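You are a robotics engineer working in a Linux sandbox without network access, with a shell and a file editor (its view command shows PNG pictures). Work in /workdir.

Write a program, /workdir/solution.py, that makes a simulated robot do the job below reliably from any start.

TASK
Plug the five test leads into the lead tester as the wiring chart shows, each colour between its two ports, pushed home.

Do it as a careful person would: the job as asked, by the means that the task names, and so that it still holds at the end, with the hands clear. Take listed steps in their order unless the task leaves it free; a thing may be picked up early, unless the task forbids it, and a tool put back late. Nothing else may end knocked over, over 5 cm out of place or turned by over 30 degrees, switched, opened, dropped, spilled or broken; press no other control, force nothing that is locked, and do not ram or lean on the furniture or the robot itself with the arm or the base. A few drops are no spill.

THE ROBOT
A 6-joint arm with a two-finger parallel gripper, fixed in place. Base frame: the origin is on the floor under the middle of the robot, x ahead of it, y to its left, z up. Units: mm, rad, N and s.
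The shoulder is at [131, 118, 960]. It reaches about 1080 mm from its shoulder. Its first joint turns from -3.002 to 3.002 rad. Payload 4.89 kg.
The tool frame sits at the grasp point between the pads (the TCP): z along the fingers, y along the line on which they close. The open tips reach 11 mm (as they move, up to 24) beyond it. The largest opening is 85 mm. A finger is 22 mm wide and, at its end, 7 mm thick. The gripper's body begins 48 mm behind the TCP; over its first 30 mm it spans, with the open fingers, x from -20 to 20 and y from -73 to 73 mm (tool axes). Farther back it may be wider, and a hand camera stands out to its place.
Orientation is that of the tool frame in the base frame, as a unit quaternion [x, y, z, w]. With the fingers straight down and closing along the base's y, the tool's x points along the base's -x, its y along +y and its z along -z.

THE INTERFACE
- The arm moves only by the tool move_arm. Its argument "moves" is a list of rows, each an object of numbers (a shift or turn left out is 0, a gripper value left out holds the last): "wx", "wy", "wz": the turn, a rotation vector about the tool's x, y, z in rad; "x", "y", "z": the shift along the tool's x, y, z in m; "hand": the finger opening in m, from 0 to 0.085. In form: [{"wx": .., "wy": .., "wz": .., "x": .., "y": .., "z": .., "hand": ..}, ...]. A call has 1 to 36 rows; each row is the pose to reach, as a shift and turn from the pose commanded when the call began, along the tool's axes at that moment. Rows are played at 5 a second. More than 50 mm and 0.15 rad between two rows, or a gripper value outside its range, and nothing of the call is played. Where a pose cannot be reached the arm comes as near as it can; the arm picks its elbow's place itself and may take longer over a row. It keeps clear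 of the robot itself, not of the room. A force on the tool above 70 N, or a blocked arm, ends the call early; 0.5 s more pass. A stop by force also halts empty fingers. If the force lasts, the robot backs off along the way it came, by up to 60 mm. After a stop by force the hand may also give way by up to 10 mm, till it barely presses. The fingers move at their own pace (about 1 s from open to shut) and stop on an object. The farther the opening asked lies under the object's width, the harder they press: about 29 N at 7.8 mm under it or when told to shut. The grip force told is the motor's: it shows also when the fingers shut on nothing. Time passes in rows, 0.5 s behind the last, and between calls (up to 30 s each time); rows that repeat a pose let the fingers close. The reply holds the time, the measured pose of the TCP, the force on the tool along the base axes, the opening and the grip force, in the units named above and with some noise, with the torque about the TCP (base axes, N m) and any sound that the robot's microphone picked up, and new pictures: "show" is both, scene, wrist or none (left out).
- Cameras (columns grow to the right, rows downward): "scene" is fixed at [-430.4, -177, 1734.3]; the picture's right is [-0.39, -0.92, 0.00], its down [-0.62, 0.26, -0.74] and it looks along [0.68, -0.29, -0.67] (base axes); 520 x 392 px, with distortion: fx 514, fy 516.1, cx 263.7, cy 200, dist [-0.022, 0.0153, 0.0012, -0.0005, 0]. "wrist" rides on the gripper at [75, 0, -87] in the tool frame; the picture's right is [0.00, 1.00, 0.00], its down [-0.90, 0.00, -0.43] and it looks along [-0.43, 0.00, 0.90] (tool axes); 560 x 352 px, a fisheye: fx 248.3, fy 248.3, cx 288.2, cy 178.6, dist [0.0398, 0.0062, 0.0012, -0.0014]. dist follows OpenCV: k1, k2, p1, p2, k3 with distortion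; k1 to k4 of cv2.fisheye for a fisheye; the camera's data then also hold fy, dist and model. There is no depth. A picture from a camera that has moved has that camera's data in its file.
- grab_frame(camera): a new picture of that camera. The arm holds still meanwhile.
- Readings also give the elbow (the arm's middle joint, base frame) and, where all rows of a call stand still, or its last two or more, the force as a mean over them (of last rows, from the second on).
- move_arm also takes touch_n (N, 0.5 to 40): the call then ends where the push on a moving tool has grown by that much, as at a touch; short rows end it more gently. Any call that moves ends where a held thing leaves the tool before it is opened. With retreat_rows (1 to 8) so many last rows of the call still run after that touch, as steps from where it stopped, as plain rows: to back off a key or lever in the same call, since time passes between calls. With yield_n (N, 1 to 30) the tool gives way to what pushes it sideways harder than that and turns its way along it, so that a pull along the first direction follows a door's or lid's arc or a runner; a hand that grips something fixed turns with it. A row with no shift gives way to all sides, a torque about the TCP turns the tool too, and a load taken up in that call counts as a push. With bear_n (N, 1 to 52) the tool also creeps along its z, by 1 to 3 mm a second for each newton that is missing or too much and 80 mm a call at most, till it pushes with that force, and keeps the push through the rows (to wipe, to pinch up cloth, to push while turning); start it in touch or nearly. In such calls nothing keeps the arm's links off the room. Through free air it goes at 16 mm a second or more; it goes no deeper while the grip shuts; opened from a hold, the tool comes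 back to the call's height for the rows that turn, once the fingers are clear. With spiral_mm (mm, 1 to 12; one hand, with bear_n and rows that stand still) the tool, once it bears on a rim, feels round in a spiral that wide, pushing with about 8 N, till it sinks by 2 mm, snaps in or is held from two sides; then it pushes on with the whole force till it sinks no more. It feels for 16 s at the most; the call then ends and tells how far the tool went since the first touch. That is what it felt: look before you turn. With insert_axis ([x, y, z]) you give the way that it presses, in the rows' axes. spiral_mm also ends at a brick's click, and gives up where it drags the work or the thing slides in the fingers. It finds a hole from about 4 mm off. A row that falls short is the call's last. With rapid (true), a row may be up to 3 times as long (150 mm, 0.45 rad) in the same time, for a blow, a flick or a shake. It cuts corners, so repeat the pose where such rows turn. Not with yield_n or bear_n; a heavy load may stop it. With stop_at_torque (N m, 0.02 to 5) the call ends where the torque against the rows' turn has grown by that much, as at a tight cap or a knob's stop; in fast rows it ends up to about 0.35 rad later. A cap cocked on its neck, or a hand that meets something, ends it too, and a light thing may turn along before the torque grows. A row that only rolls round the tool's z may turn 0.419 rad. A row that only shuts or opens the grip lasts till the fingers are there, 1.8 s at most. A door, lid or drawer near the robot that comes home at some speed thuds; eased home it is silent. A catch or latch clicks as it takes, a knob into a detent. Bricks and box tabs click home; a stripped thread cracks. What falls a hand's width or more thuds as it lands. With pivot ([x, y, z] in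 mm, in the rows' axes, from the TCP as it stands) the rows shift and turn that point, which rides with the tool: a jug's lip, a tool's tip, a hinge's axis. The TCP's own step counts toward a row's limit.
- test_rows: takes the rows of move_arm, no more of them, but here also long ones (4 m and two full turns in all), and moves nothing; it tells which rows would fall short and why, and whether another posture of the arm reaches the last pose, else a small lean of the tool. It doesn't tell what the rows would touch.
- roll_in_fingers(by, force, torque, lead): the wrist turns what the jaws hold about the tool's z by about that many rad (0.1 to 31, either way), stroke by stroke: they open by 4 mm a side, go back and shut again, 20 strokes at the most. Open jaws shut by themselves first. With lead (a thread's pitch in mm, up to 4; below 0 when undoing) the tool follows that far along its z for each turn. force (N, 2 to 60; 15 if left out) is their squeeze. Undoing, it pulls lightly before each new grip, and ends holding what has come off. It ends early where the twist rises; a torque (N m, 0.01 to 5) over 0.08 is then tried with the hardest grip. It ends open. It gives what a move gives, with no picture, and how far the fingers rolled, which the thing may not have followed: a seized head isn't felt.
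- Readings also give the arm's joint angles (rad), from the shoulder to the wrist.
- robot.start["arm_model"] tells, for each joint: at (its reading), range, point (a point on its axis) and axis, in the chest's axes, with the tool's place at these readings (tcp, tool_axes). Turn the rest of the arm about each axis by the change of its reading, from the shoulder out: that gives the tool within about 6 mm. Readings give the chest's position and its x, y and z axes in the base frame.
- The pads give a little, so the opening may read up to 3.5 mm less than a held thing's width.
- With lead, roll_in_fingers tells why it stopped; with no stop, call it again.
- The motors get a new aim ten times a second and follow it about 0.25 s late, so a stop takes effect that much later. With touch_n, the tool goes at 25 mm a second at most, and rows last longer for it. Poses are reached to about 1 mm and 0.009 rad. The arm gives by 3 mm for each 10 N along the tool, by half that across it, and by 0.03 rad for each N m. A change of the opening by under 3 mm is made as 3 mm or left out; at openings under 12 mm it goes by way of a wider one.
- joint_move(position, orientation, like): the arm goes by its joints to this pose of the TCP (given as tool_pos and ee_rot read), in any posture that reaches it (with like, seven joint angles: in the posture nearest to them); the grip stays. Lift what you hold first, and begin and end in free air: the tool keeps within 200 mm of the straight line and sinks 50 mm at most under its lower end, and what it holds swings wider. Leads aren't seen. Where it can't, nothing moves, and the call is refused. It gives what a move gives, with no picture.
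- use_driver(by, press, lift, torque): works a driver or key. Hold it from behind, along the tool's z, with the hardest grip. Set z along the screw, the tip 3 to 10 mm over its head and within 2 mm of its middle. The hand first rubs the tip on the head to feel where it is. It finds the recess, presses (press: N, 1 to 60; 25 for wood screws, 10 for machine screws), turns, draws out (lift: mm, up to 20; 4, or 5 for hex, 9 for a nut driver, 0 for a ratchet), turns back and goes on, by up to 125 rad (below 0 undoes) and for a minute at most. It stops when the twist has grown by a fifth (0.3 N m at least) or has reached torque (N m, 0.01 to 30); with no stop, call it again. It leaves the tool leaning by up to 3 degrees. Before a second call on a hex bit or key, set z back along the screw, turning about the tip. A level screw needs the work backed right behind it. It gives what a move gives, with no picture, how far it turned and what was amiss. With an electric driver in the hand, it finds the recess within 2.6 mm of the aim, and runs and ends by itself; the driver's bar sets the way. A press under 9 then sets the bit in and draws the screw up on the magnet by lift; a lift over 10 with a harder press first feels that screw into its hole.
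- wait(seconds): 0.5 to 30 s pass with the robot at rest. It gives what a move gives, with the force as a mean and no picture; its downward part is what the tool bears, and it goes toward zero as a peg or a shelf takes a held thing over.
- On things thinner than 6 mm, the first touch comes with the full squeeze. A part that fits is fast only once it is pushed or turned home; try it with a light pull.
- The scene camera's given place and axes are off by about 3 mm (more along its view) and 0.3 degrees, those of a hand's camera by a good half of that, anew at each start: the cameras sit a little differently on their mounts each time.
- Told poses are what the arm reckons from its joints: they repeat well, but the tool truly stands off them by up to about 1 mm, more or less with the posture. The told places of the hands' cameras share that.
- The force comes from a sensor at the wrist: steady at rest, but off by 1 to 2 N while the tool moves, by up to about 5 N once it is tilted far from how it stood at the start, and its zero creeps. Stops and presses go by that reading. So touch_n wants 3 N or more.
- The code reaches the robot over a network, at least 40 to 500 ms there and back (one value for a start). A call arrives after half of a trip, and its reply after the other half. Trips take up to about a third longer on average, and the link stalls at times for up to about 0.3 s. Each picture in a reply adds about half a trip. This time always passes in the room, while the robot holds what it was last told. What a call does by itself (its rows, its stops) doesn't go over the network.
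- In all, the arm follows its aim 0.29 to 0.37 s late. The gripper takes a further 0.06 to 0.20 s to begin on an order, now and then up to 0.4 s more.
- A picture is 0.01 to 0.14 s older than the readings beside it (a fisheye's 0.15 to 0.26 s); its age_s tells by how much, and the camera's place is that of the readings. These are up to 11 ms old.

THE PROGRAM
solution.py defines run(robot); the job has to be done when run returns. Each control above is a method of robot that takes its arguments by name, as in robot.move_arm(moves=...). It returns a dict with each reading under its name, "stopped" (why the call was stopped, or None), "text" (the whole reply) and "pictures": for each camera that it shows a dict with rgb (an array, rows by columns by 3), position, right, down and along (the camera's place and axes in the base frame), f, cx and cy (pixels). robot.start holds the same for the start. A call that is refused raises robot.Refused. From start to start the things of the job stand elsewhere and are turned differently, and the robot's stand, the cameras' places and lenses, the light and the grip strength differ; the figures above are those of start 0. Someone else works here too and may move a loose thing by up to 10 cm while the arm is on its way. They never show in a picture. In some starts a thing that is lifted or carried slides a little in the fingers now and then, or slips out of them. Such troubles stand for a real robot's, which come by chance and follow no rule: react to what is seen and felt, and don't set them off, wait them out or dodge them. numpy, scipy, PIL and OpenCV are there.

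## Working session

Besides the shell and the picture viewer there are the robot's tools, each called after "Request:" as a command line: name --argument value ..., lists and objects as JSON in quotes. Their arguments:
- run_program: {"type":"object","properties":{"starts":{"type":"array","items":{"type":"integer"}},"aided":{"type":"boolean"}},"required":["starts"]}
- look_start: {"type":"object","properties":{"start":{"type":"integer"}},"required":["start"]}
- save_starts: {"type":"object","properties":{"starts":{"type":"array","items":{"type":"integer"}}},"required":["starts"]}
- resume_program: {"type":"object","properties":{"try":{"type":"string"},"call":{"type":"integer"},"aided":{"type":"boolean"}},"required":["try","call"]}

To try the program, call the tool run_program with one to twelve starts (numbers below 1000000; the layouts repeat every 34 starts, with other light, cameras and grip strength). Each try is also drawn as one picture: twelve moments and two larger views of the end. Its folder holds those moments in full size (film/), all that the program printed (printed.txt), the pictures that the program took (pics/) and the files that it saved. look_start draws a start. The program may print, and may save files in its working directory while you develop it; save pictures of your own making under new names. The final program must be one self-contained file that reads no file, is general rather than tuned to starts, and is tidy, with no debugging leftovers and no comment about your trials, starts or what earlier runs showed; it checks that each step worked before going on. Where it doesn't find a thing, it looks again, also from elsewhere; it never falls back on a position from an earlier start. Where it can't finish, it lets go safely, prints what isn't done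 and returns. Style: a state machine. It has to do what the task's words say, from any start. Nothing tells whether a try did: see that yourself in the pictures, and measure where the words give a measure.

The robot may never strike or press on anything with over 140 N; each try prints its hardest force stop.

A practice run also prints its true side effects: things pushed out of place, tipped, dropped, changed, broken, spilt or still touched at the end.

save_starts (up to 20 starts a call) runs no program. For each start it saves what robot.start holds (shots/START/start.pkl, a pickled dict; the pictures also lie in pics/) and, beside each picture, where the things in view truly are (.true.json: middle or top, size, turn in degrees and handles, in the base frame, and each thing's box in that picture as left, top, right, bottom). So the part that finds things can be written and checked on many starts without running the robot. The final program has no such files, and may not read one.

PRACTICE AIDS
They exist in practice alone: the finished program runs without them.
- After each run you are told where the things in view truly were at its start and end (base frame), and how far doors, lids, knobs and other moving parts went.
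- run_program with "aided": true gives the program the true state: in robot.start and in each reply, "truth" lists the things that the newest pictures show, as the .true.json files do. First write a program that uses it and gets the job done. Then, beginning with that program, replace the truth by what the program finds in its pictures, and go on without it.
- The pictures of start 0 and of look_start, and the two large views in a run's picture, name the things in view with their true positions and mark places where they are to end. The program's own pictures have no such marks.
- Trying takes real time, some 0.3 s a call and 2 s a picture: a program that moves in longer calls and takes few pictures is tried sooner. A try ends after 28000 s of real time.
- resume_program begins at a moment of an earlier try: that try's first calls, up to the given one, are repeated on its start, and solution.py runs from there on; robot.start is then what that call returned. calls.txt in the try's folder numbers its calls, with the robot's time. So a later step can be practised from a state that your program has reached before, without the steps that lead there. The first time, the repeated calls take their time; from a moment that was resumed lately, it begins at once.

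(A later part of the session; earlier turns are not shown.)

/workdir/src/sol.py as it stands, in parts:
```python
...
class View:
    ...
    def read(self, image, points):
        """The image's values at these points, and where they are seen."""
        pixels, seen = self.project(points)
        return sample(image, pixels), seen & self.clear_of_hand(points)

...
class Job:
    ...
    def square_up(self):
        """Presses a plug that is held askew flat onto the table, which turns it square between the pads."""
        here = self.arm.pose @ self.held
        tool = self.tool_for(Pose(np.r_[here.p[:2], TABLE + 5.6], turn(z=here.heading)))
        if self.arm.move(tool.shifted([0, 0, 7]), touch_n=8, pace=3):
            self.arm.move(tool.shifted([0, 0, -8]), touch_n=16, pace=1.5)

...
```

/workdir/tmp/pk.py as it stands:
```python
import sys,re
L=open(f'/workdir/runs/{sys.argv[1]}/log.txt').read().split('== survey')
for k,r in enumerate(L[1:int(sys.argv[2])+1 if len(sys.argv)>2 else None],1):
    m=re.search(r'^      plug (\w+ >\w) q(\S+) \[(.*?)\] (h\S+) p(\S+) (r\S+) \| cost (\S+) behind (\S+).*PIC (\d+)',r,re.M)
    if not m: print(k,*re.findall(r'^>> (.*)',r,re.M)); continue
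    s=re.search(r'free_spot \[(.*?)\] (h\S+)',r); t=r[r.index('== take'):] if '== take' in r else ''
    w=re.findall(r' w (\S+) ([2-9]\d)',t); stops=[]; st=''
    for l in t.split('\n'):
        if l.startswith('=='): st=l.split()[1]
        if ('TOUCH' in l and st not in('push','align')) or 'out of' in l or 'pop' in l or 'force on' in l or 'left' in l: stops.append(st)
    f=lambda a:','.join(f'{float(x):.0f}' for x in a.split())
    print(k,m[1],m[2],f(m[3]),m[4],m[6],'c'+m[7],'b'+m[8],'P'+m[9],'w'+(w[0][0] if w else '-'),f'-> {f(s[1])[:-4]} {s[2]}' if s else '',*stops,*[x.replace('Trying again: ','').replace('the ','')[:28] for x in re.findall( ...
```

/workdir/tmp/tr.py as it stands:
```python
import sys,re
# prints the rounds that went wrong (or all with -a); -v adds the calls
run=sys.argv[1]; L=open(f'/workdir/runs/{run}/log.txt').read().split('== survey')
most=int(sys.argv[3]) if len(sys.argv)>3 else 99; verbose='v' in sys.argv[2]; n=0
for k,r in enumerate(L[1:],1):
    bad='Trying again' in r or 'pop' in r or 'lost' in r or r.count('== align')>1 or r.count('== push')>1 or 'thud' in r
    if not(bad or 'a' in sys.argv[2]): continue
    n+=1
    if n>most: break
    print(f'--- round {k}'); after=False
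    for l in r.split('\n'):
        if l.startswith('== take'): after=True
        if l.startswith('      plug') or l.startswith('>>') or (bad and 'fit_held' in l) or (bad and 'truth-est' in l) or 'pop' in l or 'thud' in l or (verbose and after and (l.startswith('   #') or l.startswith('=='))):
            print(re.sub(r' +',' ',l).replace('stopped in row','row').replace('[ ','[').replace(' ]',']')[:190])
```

```bash
cd /workdir/tmp; python3 tr.py 051_start1088 av 200 | cut -c1-150 | head -70
```

```text
--- round 1
 plug red >3 q0.69 [252.1 177.8 -33.2] h-91 p0.8 r89 | cost 0.0 behind 4 open 27 entry None tool [252.1 169.5 -12.9] h-91 p-11.8 r-1 PIC 33
== take (call 33)
 #34 t1694.4 [252.3 158. 43.3] F [-2. -1.4 -0.9] w 27.6 0.1 
 #35 t1698.3 [252.1 170.1 -13.] F [-1.6 -1.4 -0.3] w 27.6 0.0 
 #36 t1699.9 [252.1 170.1 -12.8] F [-1.6 -1.3 0.1] w 12.0 29.0 
 #37 t1702.7 [252.4 164.8 21.7] F [-1.1 -0.8 -1.] w 12.0 29.1 
== park (call 37)
 #39 t1704.7 [252.8 165. 44.6] F [-1.7 -1. -1.1] w 12.0 28.7 
 #41 t1715.7 [154.4 136.9 270.2] F [-1.5 -0.7 -1.8] w 12.0 29.1 
 #42 t1726.5 [202.6 235.5 45.2] F [-1.7 -1.3 -0.4] w 12.0 28.7 
 #43 t1728.6 [195.8 222.8 19.] F [-1.4 -2.1 -0.5] w 12.0 28.9 
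 #44 t1730.6 [195.4 222.5 -3.1] F [-1.5 -2. -0.3] w 12.0 28.5 
 #45 t1732.2 [195.4 222.5 -3.] F [-1.4 -1.9 -0.3] w 26.8 0.0 
 #46 t1737.0 [215.1 200.5 87.2] F [-1.7 -2.2 -1.] w 26.8 0.1 
>> Trying again: the red plug was laid down to be taken afresh
--- round 2
 plug red >3 q0.67 [183.1 234.2 -28.4] h-81 p21.0 r73 | cost 0.0 behind 4 open 27 entry None tool [185.5 233.3 -10.3] h-80 p8.3 r-8 PIC 39
== take (call 52)
 #53 t1773.5 [192.2 244.1 54.1] F [-1.4 -0.8 0.6] w 27.2 0.0 
 #54 t1777.7 [185.5 233.8 -10.8] F [-1.1 -1. 1.] w 27.2 0.0 
 #55 t1779.5 [185.4 233.9 -10.5] F [-1.1 -1. 1.] w 12.0 28.8 
 #56 t1782.3 [187.6 238.1 24.5] F [-1.6 -0.8 -0.1] w 12.0 29.1 
== park (call 56)
 #58 t1784.2 [187.7 238.2 43.8] F [-1.1 -0.9 0.] w 12.0 28.9 
 #60 t1794.9 [172.2 162. 270.6] F [-1.5 -1.5 -1.8] w 12.0 29.1 
 #61 t1805.8 [238.1 249.4 43.8] F [-2. -1.2 -0.3] w 12.0 28.5 
 #62 t1808.2 [228.9 238.1 18.3] F [-0.3 1. 1.8] w 12.0 28.8 
 #63 t1810.2 [229.3 238. -4.4] F [-0.6 0.8 1.6] w 12.0 28.8 
 #64 t1811.9 [229.3 238. -4.3] F [-0.4 0.8 1.6] w 26.8 0.0 
 #65 t1817.3 [190.4 254.5 87.1] F [-1.1 0.8 0.9] w 26.8 0.0 
>> Trying again: the red plug was laid down to be taken afresh
--- round 3
 plug red >3 q0.78 [240.8 210.8 -30.] h-112 p17.2 r89 | cost 0.0 behind 4 open 27 entry None tool [240.1 208.4 -11.8] h-112 p4.6 r-1 PIC 45
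== take (call 71)
 #72 t1856.3 [241.9 213.1 50.4] F [-1.7 -1.2 0.3] w 27.6 0.1 
 #73 t1860.3 [239.8 208.9 -12.1] F [-1. -1.2 0.6] w 27.6 0.1 
 #74 t1862.1 [239.9 208.9 -12.2] F [-1. -1.3 0.6] w 12.0 29.0 
 #75 t1865.0 [240.8 210.6 22.5] F [-1.4 -1.1 0.1] w 12.0 28.7 
== park (call 75)
 #77 t1866.8 [240.9 210.7 43.2] F [-1.5 -1.6 0.] w 12.0 28.6 
 #79 t1878.5 [125.9 132.3 270.1] F [-0.9 -0.8 -1.2] w 12.0 28.4 
 #80 t1889.4 [148.5 239.5 43.5] F [-1.4 -1.9 0.3] w 12.0 28.7 
 #81 t1891.8 [145.4 225.6 17.8] F [-0.7 -2.7 0.8] w 12.0 28.9 
 #82 t1893.9 [144.9 224.9 -4.4] F [-1. -2.8 0.9] w 12.0 29.0 
 #83 t1895.5 [144.9 224.9 -4.4] F [-0.9 -2.9 0.9] w 26.8 0.2 
 #84 t1901.0 [183.1 205.9 87.] F [-0.7 -2.4 0.1] w 26.8 0.0 
>> Trying again: the red plug was laid down to be taken afresh
--- round 4
 plug red >3 q0.77 [124. 236.5 -28.3] h-70 p18.0 r50 | cost 0.4 behind 7.5 open 27 entry None tool [118.7 228.9 -7.7] h-72 p5.0 r23 PIC 51
== take (call 90)
 #91 t1936.5 [93.2 226.5 51.7] F [-0.8 -1. -0.2] w 27.2 0.0 
 #92 t1940.8 [118.3 228.6 -7.5] F [-1.3 -0.6 0.3] w 27.2 0.1 
 #93 t1942.4 [118.3 228.6 -7.4] F [-1.4 -0.7 0.4] w 18.8 29.3 
 #94 t1945.2 [109. 227.6 25.4] F [-1.5 -0.8 -0.2] w 18.8 28.4 
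== park (call 94)
 #96 t1946.8 [108.8 227.8 36.5] F [-1.5 -0.6 -0.6] w 18.8 28.8 
 #97 t1950.0 [157.7 190.2 37.] F [-1.5 -1.4 -0.4] w 18.8 28.8 
 #98 t1952.1 [152.8 176.1 10.7] F [-0.8 -1.1 -0.1] w 18.8 28.3 
 #99 t1954.1 [151.8 176.3 -11.3] F [-1.2 -1.5 0.3] w 18.8 29.1 
 #100 t1955.7 [151.8 176.3 -11.3] F [-1.3 -1.6 0.2] w 27.6 0.2 
 #101 t1960.6 [147.6 167.2 86.6] F [-1.3 -1.5 0.] w 27.6 0.0 
>> Trying again: the red plug was laid down to be taken afresh
--- round 5
 plug red >3 q0.73 [160.9 193.4 -27.7] h-99 p21.9 r46 | cost 0.4 behind 7.5 open 27 entry None tool [154.1 190.5 -7.7] h-102 p8.7 r20 PIC 57
== take (call 107)
 #108 t1995.0 [133.8 204.7 53.9] F [-1.3 -0.7 0.8] w 27.2 0.0 
 #109 t1999.2 [153.7 190.7 -7.7] F [-1.2 -1.1 0.9] w 27.2 0.1 
 #110 t2000.8 [153.7 190.7 -7.7] F [-1.3 -1.1 0.9] w 18.8 28.8 
 #111 t2003.7 [146.4 196.5 25.] F [-1.1 -0.8 0.6] w 18.8 29.3 
```

```bash
cd /workdir/tmp; python3 pk.py 051_start1088 | cut -c1-130; python3 tr.py 051_start1088 av 400 | cut -c1-150 | awk '/--- round 8/,/--- round 11/' | head -60
```

```text
1 red >3 0.69 252,178,-33 h-91 r89 c0.0 b4 P33 w12.0 -> 189,235 h-116
2 red >3 0.67 183,234,-28 h-81 r73 c0.0 b4 P39 w12.0 -> 245,235 h-127
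3 red >3 0.78 241,211,-30 h-112 r89 c0.0 b4 P45 w12.0 -> 133,235 h-102
4 red >3 0.77 124,236,-28 h-70 r50 c0.4 b7.5 P51 w18.8 -> 157,187 h-113
5 red >3 0.73 161,193,-28 h-99 r46 c0.4 b7.5 P57 w18.8 -> 237,-205 h122 park
6 red >3 0.71 170,194,-33 h58 r-89 c0.0 b4 P67 w12.0 -> 197,-205 h114
7 red >3 0.71 180,-187,-25 h66 r87 c0.0 b4 P73 w12.0 -> 237,-205 h122
8 red >3 0.76 222,-176,-29 h179 r-50 c0.0 b4 P79 w12.4 -> 253,-205 h125 park
9 red >3 0.70 251,-182,-32 h168 r-89 c0.1 b4 P85 w12.0 -> 125,-205 h98
10 red >3 0.80 146,-197,-28 h56 r42 c0.5 b7.5 P91 w15.2  The red plug is in port 3.
11 All five leads are plugged in.
--- round 8
 plug red >3 q0.76 [222.4 -176.4 -28.9] h179 p6.6 r-50 | cost 0.0 behind 4 open 27 entry None tool [220.7 -170.7 -8.9] h-3 p-5.8 r-16 PIC 79
== take (call 167)
 #168 t2253.8 [227.6 -153.3 50.2] F [-1.4 -1. 0.7] w 27.2 0.0 
 #169 t2257.9 [221.1 -170.9 -9.5] F [-1.3 -0.8 1.] w 27.2 0.1 
 #170 t2259.5 [221.1 -171. -8.4] F [-1.2 -1.5 2.5] w 12.4 29.0 
 #171 t2262.3 [223.5 -163.7 25.6] F [-0.9 -1.2 0.3] w 12.4 28.6 
== park (call 171)
 #173 t2264.1 [224. -163.7 42.9] F [-0.9 -1.4 0.6] w 12.4 29.1 
 #175 t2272.1 [197.8 -139.5 204.8] F [-1.7 -1.1 -0.1] w 12.0 28.6 row 9: TOUCH; the commanded pose now li
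 #176 t2280.4 [249.6 -220.3 42.8] F [-1.9 -0.8 -0.2] w 12.0 29.2 
 #177 t2282.5 [241. -208.8 16.9] F [-1.6 -0.8 -0.5] w 12.0 28.7 
 #178 t2284.5 [241.1 -208.4 -4.8] F [-1.3 -0.8 -0.2] w 12.0 28.4 
 #179 t2286.1 [241.1 -208.4 -4.8] F [-1.5 -0.9 -0.4] w 26.8 0.1 
 #180 t2291.1 [220.8 -220. 88.5] F [-1.6 -1. -0.7] w 26.8 0.1 
>> Trying again: the red plug was laid down to be taken afresh
--- round 9
 plug red >3 q0.70 [251.3 -182.3 -32.3] h168 p0.2 r-89 | cost 0.1 behind 4 open 27 entry None tool [251.5 -182.3 -12.9] h-12 p-12.4 r-0 PIC 85
== take (call 186)
 #187 t2326.5 [263.5 -184.8 44.5] F [-1.6 -1.7 -0.2] w 26.8 0.0 
 #188 t2330.3 [251.4 -182.6 -13.1] F [-1.6 -1.1 0.5] w 26.8 0.0 
 #189 t2331.9 [251.4 -182.6 -13.] F [-1.6 -1.1 0.6] w 12.0 28.7 
 #190 t2334.8 [256.8 -183.6 21.8] F [-1.3 -1.8 0.2] w 12.0 28.4 
== park (call 190)
 #192 t2336.7 [256.8 -183.1 44.] F [-1.6 -1.9 0.2] w 12.0 28.6 
 #194 t2348.6 [126.7 -108.8 270.2] F [-1.7 -1.5 -0.7] w 12.0 28.4 
 #195 t2359.5 [143.2 -217.8 43.5] F [-2. -1.8 -0.1] w 12.0 28.8 
 #196 t2362.0 [141.1 -202.8 17.2] F [-0.9 -2.7 1.1] w 12.0 28.1 
 #197 t2364.0 [140.9 -203.1 -4.2] F [-0.8 -2.7 0.8] w 12.0 28.5 
 #198 t2365.6 [140.9 -203.1 -4.4] F [-0.9 -2.5 1.1] w 26.8 0.0 
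 #199 t2371.1 [182.7 -207.5 87.3] F [-1.1 -2.8 0.9] w 26.8 0.0 
>> Trying again: the red plug was laid down to be taken afresh
--- round 10
 plug red >3 q0.80 [145.8 -197.2 -27.6] h56 p22.8 r42 | cost 0.5 behind 7.5 open 27 entry None tool [152.1 -196.9 -8.2] h53 p9.7 r17 PIC 91
== take (call 205)
 #206 t2406.6 [161.8 -217.8 55.9] F [-1.8 -1.6 -0.5] w 27.2 0.1 
 #207 t2410.8 [152.1 -197.3 -8.4] F [-2.2 -1.8 0.] w 27.2 0.2 
 #208 t2412.4 [152.1 -197.4 -8.1] F [-2.3 -1.5 0.5] w 15.2 29.2 
 #209 t2415.3 [155.6 -204.7 25.] F [-1.9 -1.9 -1.] w 15.2 29.1 
== carry (call 209)
 #210 t2421.5 [80.7 -120. 51.7] F [-1.5 -1.8 0.] w 15.2 28.7 
== align (call 210)
 #211 t2424.1 [51.5 -134.3 21.6] F [-1.7 -1.1 0.1] w 15.2 29.1 
 #212 t2428.7 [27.3 -134.2 21.6] F [-0.5 -1.2 0.1] w 15.2 28.2 row 19: TOUCH; the commanded pose now l
 #213 t2430.4 [46.9 -131.1 30.6] F [-1.6 -1.8 0.2] w 15.2 28.5 PIC 92 
== push (call 213)
 #214 t2432.6 [31.6 -119.8 18.9] F [-1.2 -1.7 0.5] w 15.2 29.1 
 #215 t2436.4 [18.3 -120.1 19.1] F [1. -2.2 0.3] w 15.2 28.7 heard: snap row 15: TOUCH; the commanded pose now l
== release (call 215)
 #216 t2438.0 [17.5 -120.2 19.1] F [-0.5 -1.7 0.3] w 25.2 0.2 
 #217 t2441.6 [28.6 -119.7 87.1] F [-1.6 -1.3 -0.1] w 25.2 0.0 
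>> The red plug is in port 3.
--- round 11
```

```bash
cd /workdir/src; ls -la; wc -l *.py; cat build.sh; awk 'length>120' [a-z]_*.py
```

```text
total 204
drwxr-xr-x 3 agent agent  4096 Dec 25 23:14 .
drwxr-xr-x 8 agent agent  4096 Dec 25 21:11 ..
drwxr-xr-x 2 agent agent  4096 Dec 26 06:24 __pycache__
-rw-r--r-- 1 agent agent  9189 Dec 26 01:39 a_head.py
-rw-r--r-- 1 agent agent  3323 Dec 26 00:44 b_edges.py
-rw-r--r-- 1 agent agent   201 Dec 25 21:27 build.sh
-rw-r--r-- 1 agent agent  5651 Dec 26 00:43 c_tester.py
-rw-r--r-- 1 agent agent 10155 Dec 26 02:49 d_plugs.py
-rw-r--r-- 1 agent agent  4830 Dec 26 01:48 dev.py
-rw-r--r-- 1 agent agent  2691 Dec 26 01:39 e_cords.py
-rw-r--r-- 1 agent agent 20095 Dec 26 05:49 f_plan.py
-rw-r--r-- 1 agent agent  5656 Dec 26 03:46 g_arm.py
-rw-r--r-- 1 agent agent 26021 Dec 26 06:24 h_job.py
-rw-r--r-- 1 agent agent 82781 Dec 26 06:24 sol.py
   219 a_head.py
    64 b_edges.py
   117 c_tester.py
   226 d_plugs.py
    74 dev.py
    54 e_cords.py
   382 f_plan.py
   127 g_arm.py
   527 h_job.py
  1716 sol.py
  3506 total
cd /workdir/src; cat [a-z]_*.py > sol.py; python3 -m py_compile sol.py
if [ "$1" = dev ]; then cat sol.py dev.py > /workdir/solution.py; fi
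if [ "$1" = final ]; then cp sol.py /workdir/solution.py; fi
```

```bash
cd /workdir/src; cat h_job.py
```

```text
# ---------------------------------------------------------------- the job

class Job:
    """A state machine: each state is a method that returns the next one, or None at the end."""

    ROUNDS = 60
    PUSHES = 4
    PRESSES = 2
    FAULTS = 5

    def __init__(self, robot):
        self.robot = robot
        self.arm = Arm(robot)
        self.wiring = None
        self.filled = {}
        self.loose, self.views, self.mirages = [], [], []
        self.plug = self.port = self.grasp = self.held = None
        self.face = Pose()
        self.unsure = self.wary = False
        self.rounds = self.pushes = self.faults = 0
        self.parked = None
        self.failed_grasps = {colour: [] for colour in COLOURS}
        self.places_left = {colour: [] for colour in COLOURS}
        self.setbacks, self.rolls, self.presses = Counter(), Counter(), Counter()

    def run(self):
        state = self.find_tester
        while state:
            try:
                state = state()
            except (self.robot.Refused, ArithmeticError, LookupError, ValueError, cv2.error) as fault:
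                state = self.after_fault(state, fault)

    def after_fault(self, state, fault):
        """After a refused call or a reckoning that failed: lays down what is held and begins afresh."""
        print(f"Fault in {state.__name__}: {fault}")
        self.faults += 1
        if state == self.finish:
            return self.report
        if self.arm.grips and state not in (self.press, self.release, self.abandon):
            return self.abandon if state == self.park else self.park
        if self.faults > self.FAULTS:
            return self.finish if self.wiring else self.report
        return self.abandon if self.wiring else self.find_tester

    def abandon(self):
        self.let_go(25)
        return self.survey

    # ---- finding things

    def find_tester(self):
        self.wiring, tried = None, []
        for _ in range(4):
            self.arm.frame = Pose()
            self.arm.move(tool_pose(self.robot.start), hand=85)
            picture = self.robot.grab_frame(camera="scene")["pictures"]["scene"]
            guesses = tester_guesses(View(picture), (300, 0), 1150, (720, 770, 820, 870, 920),
                                     np.radians(np.arange(0, 360, 3)))
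            guess = next(pose for _, pose in guesses
                         if all(np.linalg.norm(pose.step_to(old) / [80, 80, 200, 1, 1, 0.3]) > 1 for old in tried))
            tried.append(guess)
            if self.confirm_tester(guess):
                return self.feel_height
        print("The tester was not found.")
        return self.report

    def confirm_tester(self, guess):
        """Looks at the guessed place from afar, then from near; makes the tester's frame the arm's."""
        arm = self.arm
        arm.frame, arm.camera_error = guess, np.zeros(3)
        far = Pose((230, 0, 240), hand_axes(lean=0.7))
        if arm.slack(far) < 10:
            return False
        view = arm.look(far.shifted([0, 0, max(arm.pose.p[2] - 260, 0)]), far, hand=85)
        heights, headings = LID + np.arange(-70, 71, 10), np.radians(np.arange(-10, 11, 2))
        score, rough = tester_guesses(view, (0, 0), 360, heights, headings)[0]
        fit = fit_tester([view], rough, 10, (5, 5, 4, 3, 2, 1.5, 1.5))
        if score < 0.45 or fit.quality < 0.45:
            return False
        arm.frame = arm.frame @ fit.pose
        fit = fit_tester([arm.look(Pose((60, 0, 110), hand_axes(lean=0.25)))], Pose(), 5, (5, 4, 3, 2, 1.5, 1.5))
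        if fit.quality < 0.45:
            return False
        arm.frame = arm.frame @ Pose(fit.pose.p, turn(z=fit.pose.heading))
        return True

    def feel_height(self):
        """Touches the bare part of the tester's lid with both fingers, to learn how far off the camera's height is."""
        arm = self.arm
        touch = Pose((-45, 0, LID + FINGER_TIP), hand_axes())
        arm.move(touch.shifted([0, 0, 45]), hand=25, hold=1)
        arm.move(touch.shifted([0, 0, 12]), pace=10, hold=2)
        if not arm.move(touch.shifted([0, 0, -10]), touch_n=3, pace=0.7) and arm.reply["stopped"]:
            arm.correct_camera([0, 0, arm.pose.p[2] - touch.p[2]])
        arm.move(touch.shifted([0, 0, 60]))
        return self.read_wiring

    def read_wiring(self):
        for x, y, z, lean in ((-40, 0, 270, 0.55), (-20, 50, 260, 0.7), (-20, -50, 260, 0.7),
                              (60, 0, 280, 0.75), (-70, 0, 280, 0.4), (150, 0, 240, 0.85)):
            pose = self.arm.in_reach(Pose((x, y, z), hand_axes(lean=lean)), np.array([-215, 0, 93]))
            self.wiring = read_chart(self.arm.look(Pose((max(x, 40), y, z), pose.R), pose))
            if self.wiring:
                print("Wiring:", ", ".join(f"{colour} {PORT_NAMES[a]}-{PORT_NAMES[b]}"
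                                           for colour, (a, b) in self.wiring.items()))
                return self.survey
        print("The wiring chart could not be read.")
        return self.report

    def look_from(self, places):
        """Views from these (x, y, z, lean), beginning at the end that is nearer."""
        if abs(self.arm.pose.p[1] - places[0][1]) > abs(self.arm.pose.p[1] - places[-1][1]):
            places = places[::-1]
        views = []
        for x, y, z, lean in places:
            target = np.array([x - lean * (z - TABLE), y, TABLE])
            pose = self.arm.in_reach(Pose((x, y, z), hand_axes(lean=lean)), target)
            views.append(self.arm.look(pose, hand=85, **({"touch_n": 5} if self.wary else {})))
        return views

    @property
    def seated(self):
        return list(self.filled.values())

    def open_ports(self, colour):
        return [port for port in self.wiring[colour] if port not in self.filled]

    def read_ports(self, views):
        """Notes which ports hold their plug; where that is news, it takes a closer look first."""
        views = [trued(view) for view in views]
        for colour, ports in self.wiring.items():
            for port in ports:
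                plug = fit_seated(views, colour, port)
                if plug.seen != (port in self.filled) or (plug.seen and sticks_out(plug) > 2):
                    y = PORT_Y[port]
                    close = self.look_from([(25, y - 50, 90, 0.1), (-25, y, 95, 0), (25, y + 50, 90, 0.1)])
                    plug = fit_seated([trued(view) for view in close], colour, port)
                if plug.seen and (sticks_out(plug) < 1.5 or self.presses[port] < self.PRESSES):
                    self.filled[port] = plug
                elif self.filled.pop(port, None):
                    print(f"Port {PORT_NAMES[port]} has lost its plug.")

    def needs_pressing(self, tolerance):
        """Picks a filled port whose plug sticks out, if there is one."""
        self.port = next((port for port, plug in self.filled.items()
                          if sticks_out(plug) > tolerance and self.presses[port] < self.PRESSES), None)
        return self.port is not None

    def survey(self):
        """Checks the ports and finds the loose plugs."""
        self.rounds += 1
        if self.rounds > self.ROUNDS:
            return self.finish
        shift = 25 * (self.rounds % 3 - 1)
        self.views = self.look_from([(85, shift - 135, 150, -0.05), (175, shift, 160, 0.1),
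                                     (85, shift + 150, 150, -0.05)])
        if all(fit_face(view).support < 20 for view in self.views):
            self.rounds += 10
            return self.find_tester
        self.read_ports(self.views)
        if len(self.filled) == len(PORT_Y):
            return self.check_all
        if self.needs_pressing(2):
            return self.press
        self.loose = self.find_loose(self.views)
        return self.choose if self.loose else self.search

    def search(self):
        """Looks farther out for the missing plugs; failing that, follows the cords from their seated mates."""
        for places in ([(250, -140, 150, -0.1), (300, 0, 160, 0), (250, 140, 150, -0.1)],
                       [(70, -300, 130, 0), (170, -260, 130, 0.1)], [(70, 290, 130, 0), (170, 250, 130, 0.1)]):
            self.arm.move(hand=0, hold=1)
            views = self.look_from(places)
            self.views += views
            self.loose = self.find_loose(views)
            if self.loose:
                return self.choose
        self.rounds += 3
        ends = [far_end(self.views, mate) for mate in self.seated if self.open_ports(mate.colour)]
        self.loose = [end for end in ends if end]
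        if not self.loose:
            self.mirages.clear()
        return self.choose if self.loose else self.survey

    def find_loose(self, views):
        """The loose plugs in these views, but for doubtful ones where a close look has shown none."""
        wanted = {colour: len(self.open_ports(colour)) for colour in COLOURS}
        return [plug for plug in find_plugs(views, wanted, self.seated)
                if plug.sure or all(np.linalg.norm(plug.pose.p - place) > 25 for place in self.mirages)]

    def trace_cords(self, views):
        plugs = [plug for plug in self.loose + self.seated if plug.seen]
        ends = Counter(plug.colour for plug in plugs)
        for plug in plugs:
            plug.cord = trace_cord(views, plug, CORD_LENGTH / ends[plug.colour] + 10)

    def planner(self, plug):
        return GraspPlanner(self.arm, plug, self.loose, self.seated, self.failed_grasps[plug.colour])

    def choose(self):
        def effort(plug, port):
            grasp = self.planner(plug).direct(port, limit=6, most=200)
            return grasp.cost if grasp else 6

        def reluctance(plug):
            return (1.5 * max(self.setbacks[plug.colour] - 1, 0) + 8 * max(0.6 - plug.quality, 0)
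                    - 3 * (plug.colour == self.parked))

        self.trace_cords(self.views)
        self.wary = not all(plug.seen for plug in self.loose)
        self.plug, self.port = next_move(self.loose, self.seated, self.wiring, effort, reluctance)
        self.parked = None
        return self.inspect

    def inspect(self):
        """Looks closely at the chosen plug and plans how to take it."""
        colour, (x, y, z) = self.plug.colour, self.plug.pose.p
        low = max(z + 85, 55)
        views = self.look_from([(max(x + 15, 55), y - 55, low, 0.2), (x - 55, y, LID + 42, 0),
                                (max(x + 15, 55), y + 55, low, 0.2)])
        others = [other for other in self.loose if other is not self.plug]
        plug = fit_plug(views, colour, [self.plug.pose, Pose((x, y, TABLE + 6), turn(z=self.plug.pose.heading))]
                        + lying_starts(views[1], self.plug.pose)[4:])
        if not plug.sure:
            plug = max([plug] + find_plugs(views, {colour: 1}, others + self.seated), key=lambda plug: plug.quality)
        moved = self.plug.sure and np.linalg.norm(plug.pose.p - self.plug.pose.p) > 5
        if plug.quality < 0.42 or moved:
            if self.plug.seen and self.setbacks[colour] < 2:
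                return self.set_back(f"the {colour} plug is not where it was seen")
        if plug.quality < 0.42:
            plug = replace(self.plug, quality=0.0)
            self.mirages.append(plug.pose.p)
        views += self.views
        self.loose = [plug] + [self.looked_at_again(views, other) for other in others]
        self.plug = plug
        self.trace_cords(views)
        self.grasp = self.planner(plug).best(self.port)
        return self.take if self.grasp else self.set_back(f"no way to take the {colour} plug")

    def looked_at_again(self, views, plug):
        if np.linalg.norm(plug.pose.p - self.plug.pose.p) > 80:
            return plug
        again = fit_plug(views, plug.colour, [plug.pose])
        return again if again.quality > 0.45 else plug

    def set_back(self, why):
        print("Trying again:", why)
        self.setbacks[self.plug.colour] += 1
        return self.survey

    # ---- moving a plug

    def take(self):
        arm, grasp = self.arm, self.grasp
        self.failed_grasps[self.plug.colour].append(grasp.tool)
        if not self.reach_down(grasp):
            return self.give_up("the fingers met something on their way down")
        arm.move(hand=0, hold=1)
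        self.held = held_pose(arm.pose, grasp.plug)
        self.pushes = 0
        rolled = abs(self.plug.roll) > 0.2
        wedged = not grasp.on_cord and arm.width > 16 and plug_points(self.plug.pose)[:, 0].min() < 5
        self.unsure = rolled or wedged
        if wedged:
            arm.move(arm.pose.shifted([10, 0, 0]), touch_n=6, pace=3, hold=2)
        if rolled and 15.4 < arm.width < 18:
            self.square_up()
        narrowest, widest = (1.5, 5.5) if grasp.on_cord else (8, 20.5 if rolled else 17)
        if not narrowest < arm.width < widest:
            return self.give_up("the fingers shut on something else")
        if not self.lift():
            return self.give_up("the plug was caught or slipped on its way up")
        if self.plug.hangs:
            return self.haul
        return self.carry if self.holds_plug and can_go_home(self.held, 1) else self.park

    def square_up(self):
        """Presses a plug that is held askew flat onto the table, which turns it square between the pads."""
        here = self.arm.pose @ self.held
        tool = self.tool_for(Pose(np.r_[here.p[:2], TABLE + 5.6], turn(z=here.heading)))
        if self.arm.move(tool.shifted([0, 0, 7]), touch_n=8, pace=3):
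            self.arm.move(tool.shifted([0, 0, -8]), touch_n=16, pace=1.5)

    @property
    def holds_plug(self):
        return 14 < self.arm.width < 16

    def reach_down(self, grasp):
        """Brings the open fingers round what they are to take; they may come to rest a little high."""
        arm = self.arm
        first = grasp.hover if grasp.entry is None else grasp.hover.shifted(grasp.entry)
        above = first.shifted(-42 * first.R[:, 2])
        high = arm.in_reach(above.shifted([0, 0, max(LID + 37 - above.p[2], 0)]), first.p)
        arm.move(high, above, hand=grasp.opening if grasp.entry is None else 0, hold=2)
        if grasp.entry is not None:
            if not arm.move(first, grasp.hover, touch_n=6, pace=4):
                return False
            arm.move(hand=grasp.opening, hold=1)
        if arm.move(grasp.tool, touch_n=6, pace=4):
            return True
        short = arm.pose.p[2] - grasp.tool.p[2]
        return short < 4.5 and arm.move(grasp.tool.shifted([0, 0, short + 0.7]))

    def give_up(self, why):
        """Lets go; till the next plug is chosen the arm moves warily, in case a cord hangs on the hand."""
        self.let_go(self.grasp.opening)
        self.wary = True
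        return self.set_back(why)

    def lift(self):
        """Raises the plug: back along the way in, out from under the filled ports, and up."""
        tool, grasp = self.arm.pose, self.grasp
        away = np.zeros(3) if grasp.entry is None else np.r_[max(grasp.entry[0], 0), grasp.entry[1:]]
        x, y, z = (plug_points(self.plug.pose) + away).T
        under = np.abs(y[:, None] - PORT_Y[list(self.filled)]).min(1, initial=99) < 13
        if z.mean() > TABLE + 25:
            away[0] = max(15 - x.min(), 0)
        else:
            away += [max(33 - x[under].min(initial=99), 0), 0, 10]
        return self.arm.move(tool.shifted(away), tool.shifted(away - 25 * tool.R[:, 2]),
                             touch_n=6 if away[2] else 14, pace=4)

    def tool_for(self, plug_pose):
        return plug_pose @ self.held.inverse()

    def carry(self):
        """Takes the plug over the other leads to a place before its port."""
        arm = self.arm
        here = arm.pose @ self.held
        y = PORT_Y[self.port]
        height = np.interp(abs(y - here.p[1]), (60, 250), (30, 60))
        way = [Pose((max(here.p[0], 65), here.p[1], height), turn(z=here.heading)), Pose((70, y, height))]
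        if not arm.move(*(arm.in_reach(self.tool_for(pose), pose.p) for pose in way), touch_n=7, pace=20):
            return self.lost_or_caught
        return self.align

    def lost_or_caught(self):
        return self.park if self.arm.width > 8 else self.give_up(f"the {self.plug.colour} plug got away")

    def align(self):
        """Measures the held plug and the port in one picture, with the plug just beside the port.

        Where the plug may have shifted in the fingers, its nose first feels for the tester's face.
        """
        arm, colour = self.arm, self.plug.colour
        side = 1 if self.port in (0, 5) or (self.port not in (4, 9) and self.port + 1 not in self.filled) else -1
        y = PORT_Y[self.port] + 11 * side
        spread = np.array([4, 2, 0.6, 0.02, 0.1, 0.02])
        if self.unsure:
            if arm.move(self.tool_for(Pose((NOSE_TIP + 22, y + 3 * side, 4))), touch_n=4, pace=5):
                if arm.move(self.tool_for(Pose((NOSE_TIP - 14, y + 3 * side, 4))), touch_n=4, pace=1.5):
                    return self.lost_or_caught
            gap = self.face.local((arm.pose @ self.held).apply([-NOSE_TIP, 0, 0]))[0]
            self.held = self.held.stepped(np.array([-gap, 0, 0, 0, 0, 0]))
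            spread = np.array([0.3, 2, 8, 0.02, 0.3, 0.02])
        eye = self.held.local([75, 0, -87]) - [-NOSE_TIP, 0, 3.6]
        view = arm.look(self.tool_for(Pose((NOSE_TIP + 20, y, 20 * eye[2] / eye[0] - 1))), pace=20)
        if not self.holds_plug:
            return self.lost_or_caught
        face = fit_face(view, 2)
        self.face = face.pose if face.support > 15 else Pose()
        expected = arm.pose @ self.held
        plug = fit_held(view, colour, expected, spread)
        moved = expected.step_to(plug.pose)
        if not self.unsure and (plug.quality < 0.35 or abs(moved[0]) > 3 or abs(moved[4]) > 0.12):
            self.unsure = True
            return self.align
        if plug.quality > 0.45:
            # The pads centre the plug, so what shows to the side of them is the camera's error.
            arm.correct_camera(-arm.pose.local(plug.pose.p)[1] * arm.pose.R[:, 1])
        self.held = arm.pose.inverse() @ plug.pose
        if plug.quality < 0.25 or foreign_cord_on(view, plug) or not can_go_home(self.held, 0):
            return self.park
        return self.push

    def depth(self):
        """How far the held plug's nose is in the port."""
        return -self.face.local((self.arm.pose @ self.held).apply([-NOSE_TIP, 0, 0]))[0]

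    def at_port(self, depth, y=0.0, z=0.0, tip=0.0):
        """The tool's pose with the nose this deep in the port, shifted and tipped about the nose's end."""
        end = Pose((-depth, PORT_Y[self.port] + y, z), turn(y=tip))
        return self.tool_for(self.face @ end @ Pose((NOSE_TIP, 0, 0)))

    def push(self):
        arm = self.arm
        self.pushes += 1
        miss = (0, 0, 1.2, -1.2)[self.pushes - 1]
        arm.move(self.at_port(-12, z=miss), self.at_port(-4, z=miss), pace=10, hold=2)
        arm.move(self.at_port(19, z=miss), touch_n=20, pace=1.5)
        if "snap" in arm.heard or (self.holds_plug and self.depth() > 1 and self.work_in()):
            return self.release
        arm.move(self.at_port(-15), pace=5, hold=1)
        self.unsure = True
        return self.align if self.holds_plug and self.pushes < self.PUSHES else self.lost_or_caught

    def work_in(self):
        """Rocks a plug that has stuck part way, under a steady push; True once it snaps home."""
        for tip, y, z in ((0, 0, 0), (0.07, 0, 0), (-0.07, 0, 0), (0, 0, 1.5), (0, 0, -1.5), (0, 1.5, 0), (0, -1.5, 0)):
            self.arm.move(self.at_port(min(self.depth(), 8) + 9, y, z, tip), pace=2, hold=1)
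            if "snap" in self.arm.heard:
                self.arm.move(self.at_port(15), pace=2, hold=1)
                self.arm.move(self.at_port(self.depth()), pace=3, hold=1)
                return True
        return False

    def release(self):
        colour = self.plug.colour
        self.let_go(25)
        self.filled[self.port] = Plug(colour, home_pose(self.port), 1.0)
        self.failed_grasps[colour].clear()
        self.places_left[colour].clear()
        self.setbacks[colour] = self.presses[self.port] = 0
        print(f"The {colour} plug is in port {PORT_NAMES[self.port]}.")
        return self.survey

    def let_go(self, opening):
        """Opens the fingers and draws them back above the tester, shaking off a cord that catches on them."""
        arm = self.arm
        arm.move(hand=opening, hold=1)
        start = arm.pose
        back = start.shifted(-50 * start.R[:, 2])
        high = arm.in_reach(back.shifted([0, 0, max(LID + 42 - back.p[2], 0)]), start.apply([0, 0, 20]))
        low = start.shifted(-15 * start.R[:, 2])
        for aside in (15, -15):
            if arm.move(back, high, touch_n=4.5, pace=10):
                return
            arm.move(low, low.shifted(aside * low.R[:, 1]), hand=45, touch_n=8, pace=5)
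        arm.move(back, high, touch_n=25, pace=10)

    def haul(self):
        """Draws a cord that hangs over the table's end back, as far as the seated plug at its other end allows."""
        arm, cord = self.arm, self.plug.cord
        free = CORD_STEP * len(cord) + COLLAR_END - self.grasp.behind
        end = Pose(cord[-1] + [0.4 * free, 0.8 * free, 45], arm.pose.R)
        if arm.move(Pose(np.r_[arm.pose.p[:2], end.p[2]], end.R), end, touch_n=4, pace=6):
            arm.move(end.shifted([0, 0, -35]), touch_n=4, pace=5)
        return self.give_up(f"the {self.plug.colour} lead hung over the table's end")

    def park(self):
        """Lays the plug down where there is room."""
        arm, plug = self.arm, self.plug
        self.parked = plug.colour
        self.places_left[plug.colour].append(plug.pose.p)
        self.rolls[plug.colour] += int(plug.on_edge)
        spot = free_spot(plug, self.grasp, self.port, self.loose, self.seated, self.places_left[plug.colour])
        for tool in filter(self.can_lay, self.ways_to_lay(spot)):
            level = arm.in_reach(Pose(tool.p + [0, 0, 48] - 15 * spot.R[:, 0], hand_axes(tool.heading, 0.2)), spot.p)
            up = arm.pose.shifted([max(50 - arm.pose.p[0], 0), 0, max(level.p[2] - arm.pose.p[2], 0)])
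            if arm.reaches(up, level, tool):
                if arm.move(up, touch_n=6, pace=20):
                    self.dangle(level.shifted(spot.R @ [110, 0, 0]))
                if arm.move(level, touch_n=6, pace=20) and arm.move(tool.shifted([0, 0, 22]), touch_n=9, pace=20):
                    arm.move(tool, touch_n=5, pace=4)
                break
        return self.give_up(f"the {plug.colour} plug was laid down to be taken afresh")

    @property
    def holds_edgewise(self):
        return self.plug.on_edge and 10.5 < self.arm.width < 13.5

    def dangle(self, over):
        """Lets the cord hang from a plug that is held edgewise: the bend which it keeps then lays the plug flat."""
        top = self.arm.in_reach(Pose(np.r_[over.p[:2], 270], over.R), over.p)
        if self.holds_edgewise and self.arm.reaches(top):
            self.arm.move(top, touch_n=3, pace=20)

    def can_lay(self, tool):
        """Whether the arm reaches this pose and keeps off the tester there."""
        return (self.arm.slack(tool.shifted(-60 * tool.R[:, 2])) > 12 and abs(tool.heading) < MOST_HEADING
                and overlap(tool.local(tester_points()), self.grasp.opening, 3).max() < -2
                and tool.apply([0, 0, -180])[0] > 30 + 60 * abs(tool.R[2, 1]))

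    def ways_to_lay(self, spot):
        """Tool poses that lay the plug on a spot, best first; one held by its narrow sides is tipped over."""
        rolls = [0.0]
        if self.holds_edgewise:
            tip = np.copysign(1.0, -self.plug.roll) * (-1 if self.rolls[self.plug.colour] % 4 == 0 else 1)
            rolls = [tip, 0.6 * tip, -tip, 0.0]
        outline = [(x, side * y, z) for x in (-PAD, PAD) for side in (-1, 1)
                   for y, z in ((22, FINGER_TIP), (47, -17), (72, -60))]
        lean = -np.arcsin(self.tool_for(Pose()).R[2, 0])
        less_lean = Pose(R=turn(y=lean - np.clip(lean, -0.3, 0.4)))
        for yaw, roll in itertools.product((0, -0.6, 0.6, -1.2, 1.2, -1.8, 1.8), rolls):
            tool = self.tool_for(spot @ Pose(R=turn(z=yaw) @ turn(x=roll))) @ less_lean
            lowest = min(tool.apply(outline)[:, 2].min() - 3, plug_points(tool @ self.held)[:, 2].min() - 1)
            yield tool.shifted([0, 0, TABLE - lowest])

    # ---- checking

    def press(self):
        """Takes hold of a plug that has crept out of its port, and pushes it home again."""
        arm, plug = self.arm, self.filled[self.port]
        self.presses[self.port] += 1
        axes = hand_axes(lean=0.25)
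        point = (plug.pose.p[0] + 8, PORT_Y[self.port], 0)
        tool = Pose(point + axes @ [0, 0, 5 - FINGER_TIP], axes)
        if self.reach_down(Grasp(tool, tool, 25, 8)):
            arm.move(hand=0, hold=1)
            if self.holds_plug:
                arm.move(tool.shifted([-sticks_out(plug) - 10, 0, 0]), touch_n=18, pace=1.5)
        self.let_go(25)
        return self.check_all if len(self.filled) == len(PORT_Y) else self.survey

    def check_all(self):
        self.read_ports(self.look_from([(10, y, 95, 0.1) for y in (-170, -60, 60, 170)]))
        if len(self.filled) < len(PORT_Y):
            return self.survey
        return self.press if self.needs_pressing(0.7) else self.finish

    def finish(self):
        self.arm.move(Pose((130, 0, 200), hand_axes(lean=0.2)), hand=85)
        return self.report

    def report(self):
        if not self.wiring:
            print("Not done: plugging in the five leads.")
            return None
        missing = [f"{colour} to {PORT_NAMES[port]}" for colour in COLOURS for port in self.open_ports(colour)]
        missing += [f"pushing {PORT_NAMES[port]} home" for port, plug in self.filled.items() if sticks_out(plug) > 1.5]
        print("Not done: " + ", ".join(missing) if missing else "All five leads are plugged in.")
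        return None


def run(robot):
    Job(robot).run()
```

```bash
cd /workdir/tmp; python3 - <<'E'
from sub import *
import re
p='/workdir/src/h_job.py'
s=open(p).read()
s=s.replace("""        if rolled and 15.4 < arm.width < 18:
            self.square_up()
""","")
a=s.index("    def square_up(self):"); b=s.index("    @property\n    def holds_plug")
s=s[:a]+s[b:]
open(p,'w').write(s)
E
cd /workdir/src; diff -r /workdir/tmp/src_044 . -x sol.py -x __pycache__; sh build.sh dev; cat dev.py
```

```text
diff -r -x sol.py -x __pycache__ /workdir/tmp/src_044/f_plan.py ./f_plan.py
256a257,258
>     elif plug.on_edge:
>         headings = np.arctan2(trailing[:, 1], trailing[:, 0])
260a263
>     most_heading = 2.0 if plug.on_edge else 1.5
269c272
<              - 0.3 * np.maximum(85 - spots[:, 0], 0) - 60 * np.maximum(np.abs(headings) - 1.5, 0)
---
>              - 0.3 * np.maximum(85 - spots[:, 0], 0) - 60 * np.maximum(np.abs(headings) - most_heading, 0)
diff -r -x sol.py -x __pycache__ /workdir/tmp/src_044/h_job.py ./h_job.py
443c443,445
<                 if arm.move(up, level, touch_n=6, pace=20) and arm.move(tool.shifted([0, 0, 22]), touch_n=9, pace=20):
---
>                 if arm.move(up, touch_n=6, pace=20):
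>                     self.dangle(level.shifted(spot.R @ [110, 0, 0]))
>                 if arm.move(level, touch_n=6, pace=20) and arm.move(tool.shifted([0, 0, 22]), touch_n=9, pace=20):
447a450,459
>     @property
>     def holds_edgewise(self):
>         return self.plug.on_edge and 10.5 < self.arm.width < 13.5
> 
>     def dangle(self, over):
>         """Lets the cord hang from a plug that is held edgewise: the bend which it keeps then lays the plug flat."""
>         top = self.arm.in_reach(Pose(np.r_[over.p[:2], 270], over.R), over.p)
>         if self.holds_edgewise and self.arm.reaches(top):
>             self.arm.move(top, touch_n=3, pace=20)
> 
456,460c468,471
<         rolls, swing = [0.0], 0.0
<         if 10.5 < self.arm.width < 13.5 and self.plug.on_edge:
<             count = self.rolls[self.plug.colour]
<             tip = np.copysign(1.0, -self.plug.roll) * (-1 if count % 4 == 0 else 1)
<             rolls, swing = [tip, -tip, 0.0], (0.7, 0, -0.7)[count % 3]
---
>         rolls = [0.0]
>         if self.holds_edgewise:
>             tip = np.copysign(1.0, -self.plug.roll) * (-1 if self.rolls[self.plug.colour] % 4 == 0 else 1)
>             rolls = [tip, 0.6 * tip, -tip, 0.0]
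465c476
<         for roll, yaw in itertools.product(rolls, (swing, 0, -0.6, 0.6, -1.2, 1.2, -1.8, 1.8)):
---
>         for yaw, roll in itertools.product((0, -0.6, 0.6, -1.2, 1.2, -1.8, 1.8), rolls):


# ======== development harness (not part of the final file)
import pickle as _pk, time as _time, sys as _sys
np.set_printoptions(suppress=True, precision=2, linewidth=200)
_LOG = []; _TROUBLES = []
def _log(*a):
    _LOG.append(' '.join(str(x) for x in a))
    with open('log.txt', 'a') as f: f.write(_LOG[-1] + '\n')
_print = print
def print(*a):
    _log('>>', *a)
    if not str(a[0]).startswith(('The ', 'Wiring')) : _TROUBLES.append(' '.join(a).replace('Trying again: ','').replace('the ',''))
def _d(p):
    return f'{p.p.round(1)} h{np.degrees(p.heading):.0f} p{np.degrees(np.arcsin(p.R[2,0])):.1f} r{np.degrees(np.arctan2(p.R[2,1],p.R[2,2])):.0f}'
class _Spy:
    def __init__(s, r): s.r = r; s.start = r.start; s.n = 0; s.k = 0; s.job = None; s.Refused = r.Refused; s.truth = []
    def __getattr__(s, name):
        def call(**kw):
            r = getattr(s.r, name)(**kw); s.n += 1
            F = s.job.arm.frame; pic = ''
            if r.get('pictures'):
                s.k += 1; pic = f'PIC {s.k}'; s.truth = r.get('truth', [])
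                q = {k: v for k, v in r.items() if k != 'pictures'}; q['frame'] = (F.p, F.R)
                q['pictures'] = {c: {k: v for k, v in p.items() if k != 'rgb'} for c, p in r['pictures'].items()}
                with open('pics.pkl', 'ab') as f: _pk.dump((s.k, q), f)
            if 'tool_pos' in r:
                extra = [l[:60] for l in r['text'].split('\n') if l.startswith(('heard', 'out of'))]
                _log(f'   #{s.n} t{r["t"]}', F.local(r['tool_pos']).round(1), 'F', (np.array(r.get('mean force', r['force'])) @ F.R).round(1), 'w', r['gripper_width'], r['gripper_force'], pic, *extra, (r['stopped'] or '').replace('the force on the tool changed by as much as was asked','TOUCH')[:50])
            return r
        return call
def _wrap(name, fmt):
    f = globals()[name]
    def g(*a, **k):
        r = f(*a, **k); _log('     ', name, fmt(r, *a)); return r
    globals()[name] = g
_wrap('fit_held', lambda r, v, c, e, s: f'q{r.quality:.2f} moved {e.step_to(r.pose)*[1,1,1,57,57,57]}')
_wrap('free_spot', lambda r, *a: _d(r))
_wrap('far_end', lambda r, *a: r and f'{_d(r.pose)} n{len(r.cord)} hangs {r.hangs}')
_RESUME = None
def _truth_out(spy, job):
    tr = [job.arm.frame.local(x['centre']) for x in spy.truth if x['name'].endswith('plug')]
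    return tr
def run(robot):
    spy = _Spy(robot); job = Job(spy); spy.job = job
    state = job.find_tester; count = Counter(); t0 = _time.process_time()
    if _RESUME:
        job.arm.frame = Pose(*_RESUME); state = job.survey
        job.wiring = dict(yellow=(0, 6), blue=(1, 8), red=(2, 5), green=(3, 9), black=(4, 7))
    while state:
        name = state.__name__; t = _time.process_time(); count[name] += 1
        _log(f'== {name} (call {spy.n})')
        try:
            state = state()
        except (robot.Refused, ArithmeticError, LookupError, ValueError, cv2.error) as fault:
            import traceback; _log(traceback.format_exc())
            state = job.after_fault(state, fault); continue
        if name in ('survey', 'check_all'):
            _log('      ports', *(f'{PORT_NAMES[k]}:{sticks_out(p):.1f}/{p.quality:.2f}' for k, p in sorted(job.filled.items())))
        if name == 'choose':
            for p in job.loose: _log('      loose', p.colour, f'q{p.quality:.2f}', _d(p.pose), '<<' + PORT_NAMES[job.port] if p is job.plug else '')
        if name == 'inspect' and state == job.take:
            g = job.grasp
            _log('      plug', job.plug.colour, '>' + PORT_NAMES[job.port], f'q{job.plug.quality:.2f}', _d(job.plug.pose), f'| cost {g.cost:.1f} behind {g.behind} open {g.opening} entry {None if g.entry is None else g.entry[:2].round()} tool', _d(Pose(g.tool.p, g.tool.R @ np.diag([1., -1, -1]))), 'PIC', spy.k)
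            with open('scenes.pkl', 'ab') as f:
                _pk.dump((spy.k, job.port, [[(p.colour, p.pose.p, p.pose.R, p.quality, p.cord) for p in group] for group in (job.loose, job.seated)], (g.tool.p, g.tool.R, g.opening, g.entry)), f)
        if name in ('align', 'push') and job.held is not None:
            m = job.arm.pose @ job.held
            tr = [(job.arm.frame.local(x['centre']), x['tilt'] - 90) for x in spy.truth if x['name'].endswith('plug')]
            tr = min(tr, key=lambda x: np.linalg.norm(x[0] - m.p)) if tr and name == 'align' else None
            _log('      held', _d(job.held @ Pose(R=np.diag([1., -1, -1]))), f'depth {job.depth():.1f}', f'truth-est {tr[0]-m.p} pitch {-tr[1]} est {np.degrees(np.arcsin(m.R[2,0])):.1f}' if tr else '')
        if _time.process_time() - t > 6: _log(f'      cpu {_time.process_time()-t:.1f}')
    _print('; '.join(_TROUBLES)[-700:])
    _print(*(f'{k} {count[k]}' for k in ('survey', 'search', 'take', 'align', 'push', 'park', 'press')), f'pics {spy.k} cpu {_time.process_time()-t0:.0f}')
```

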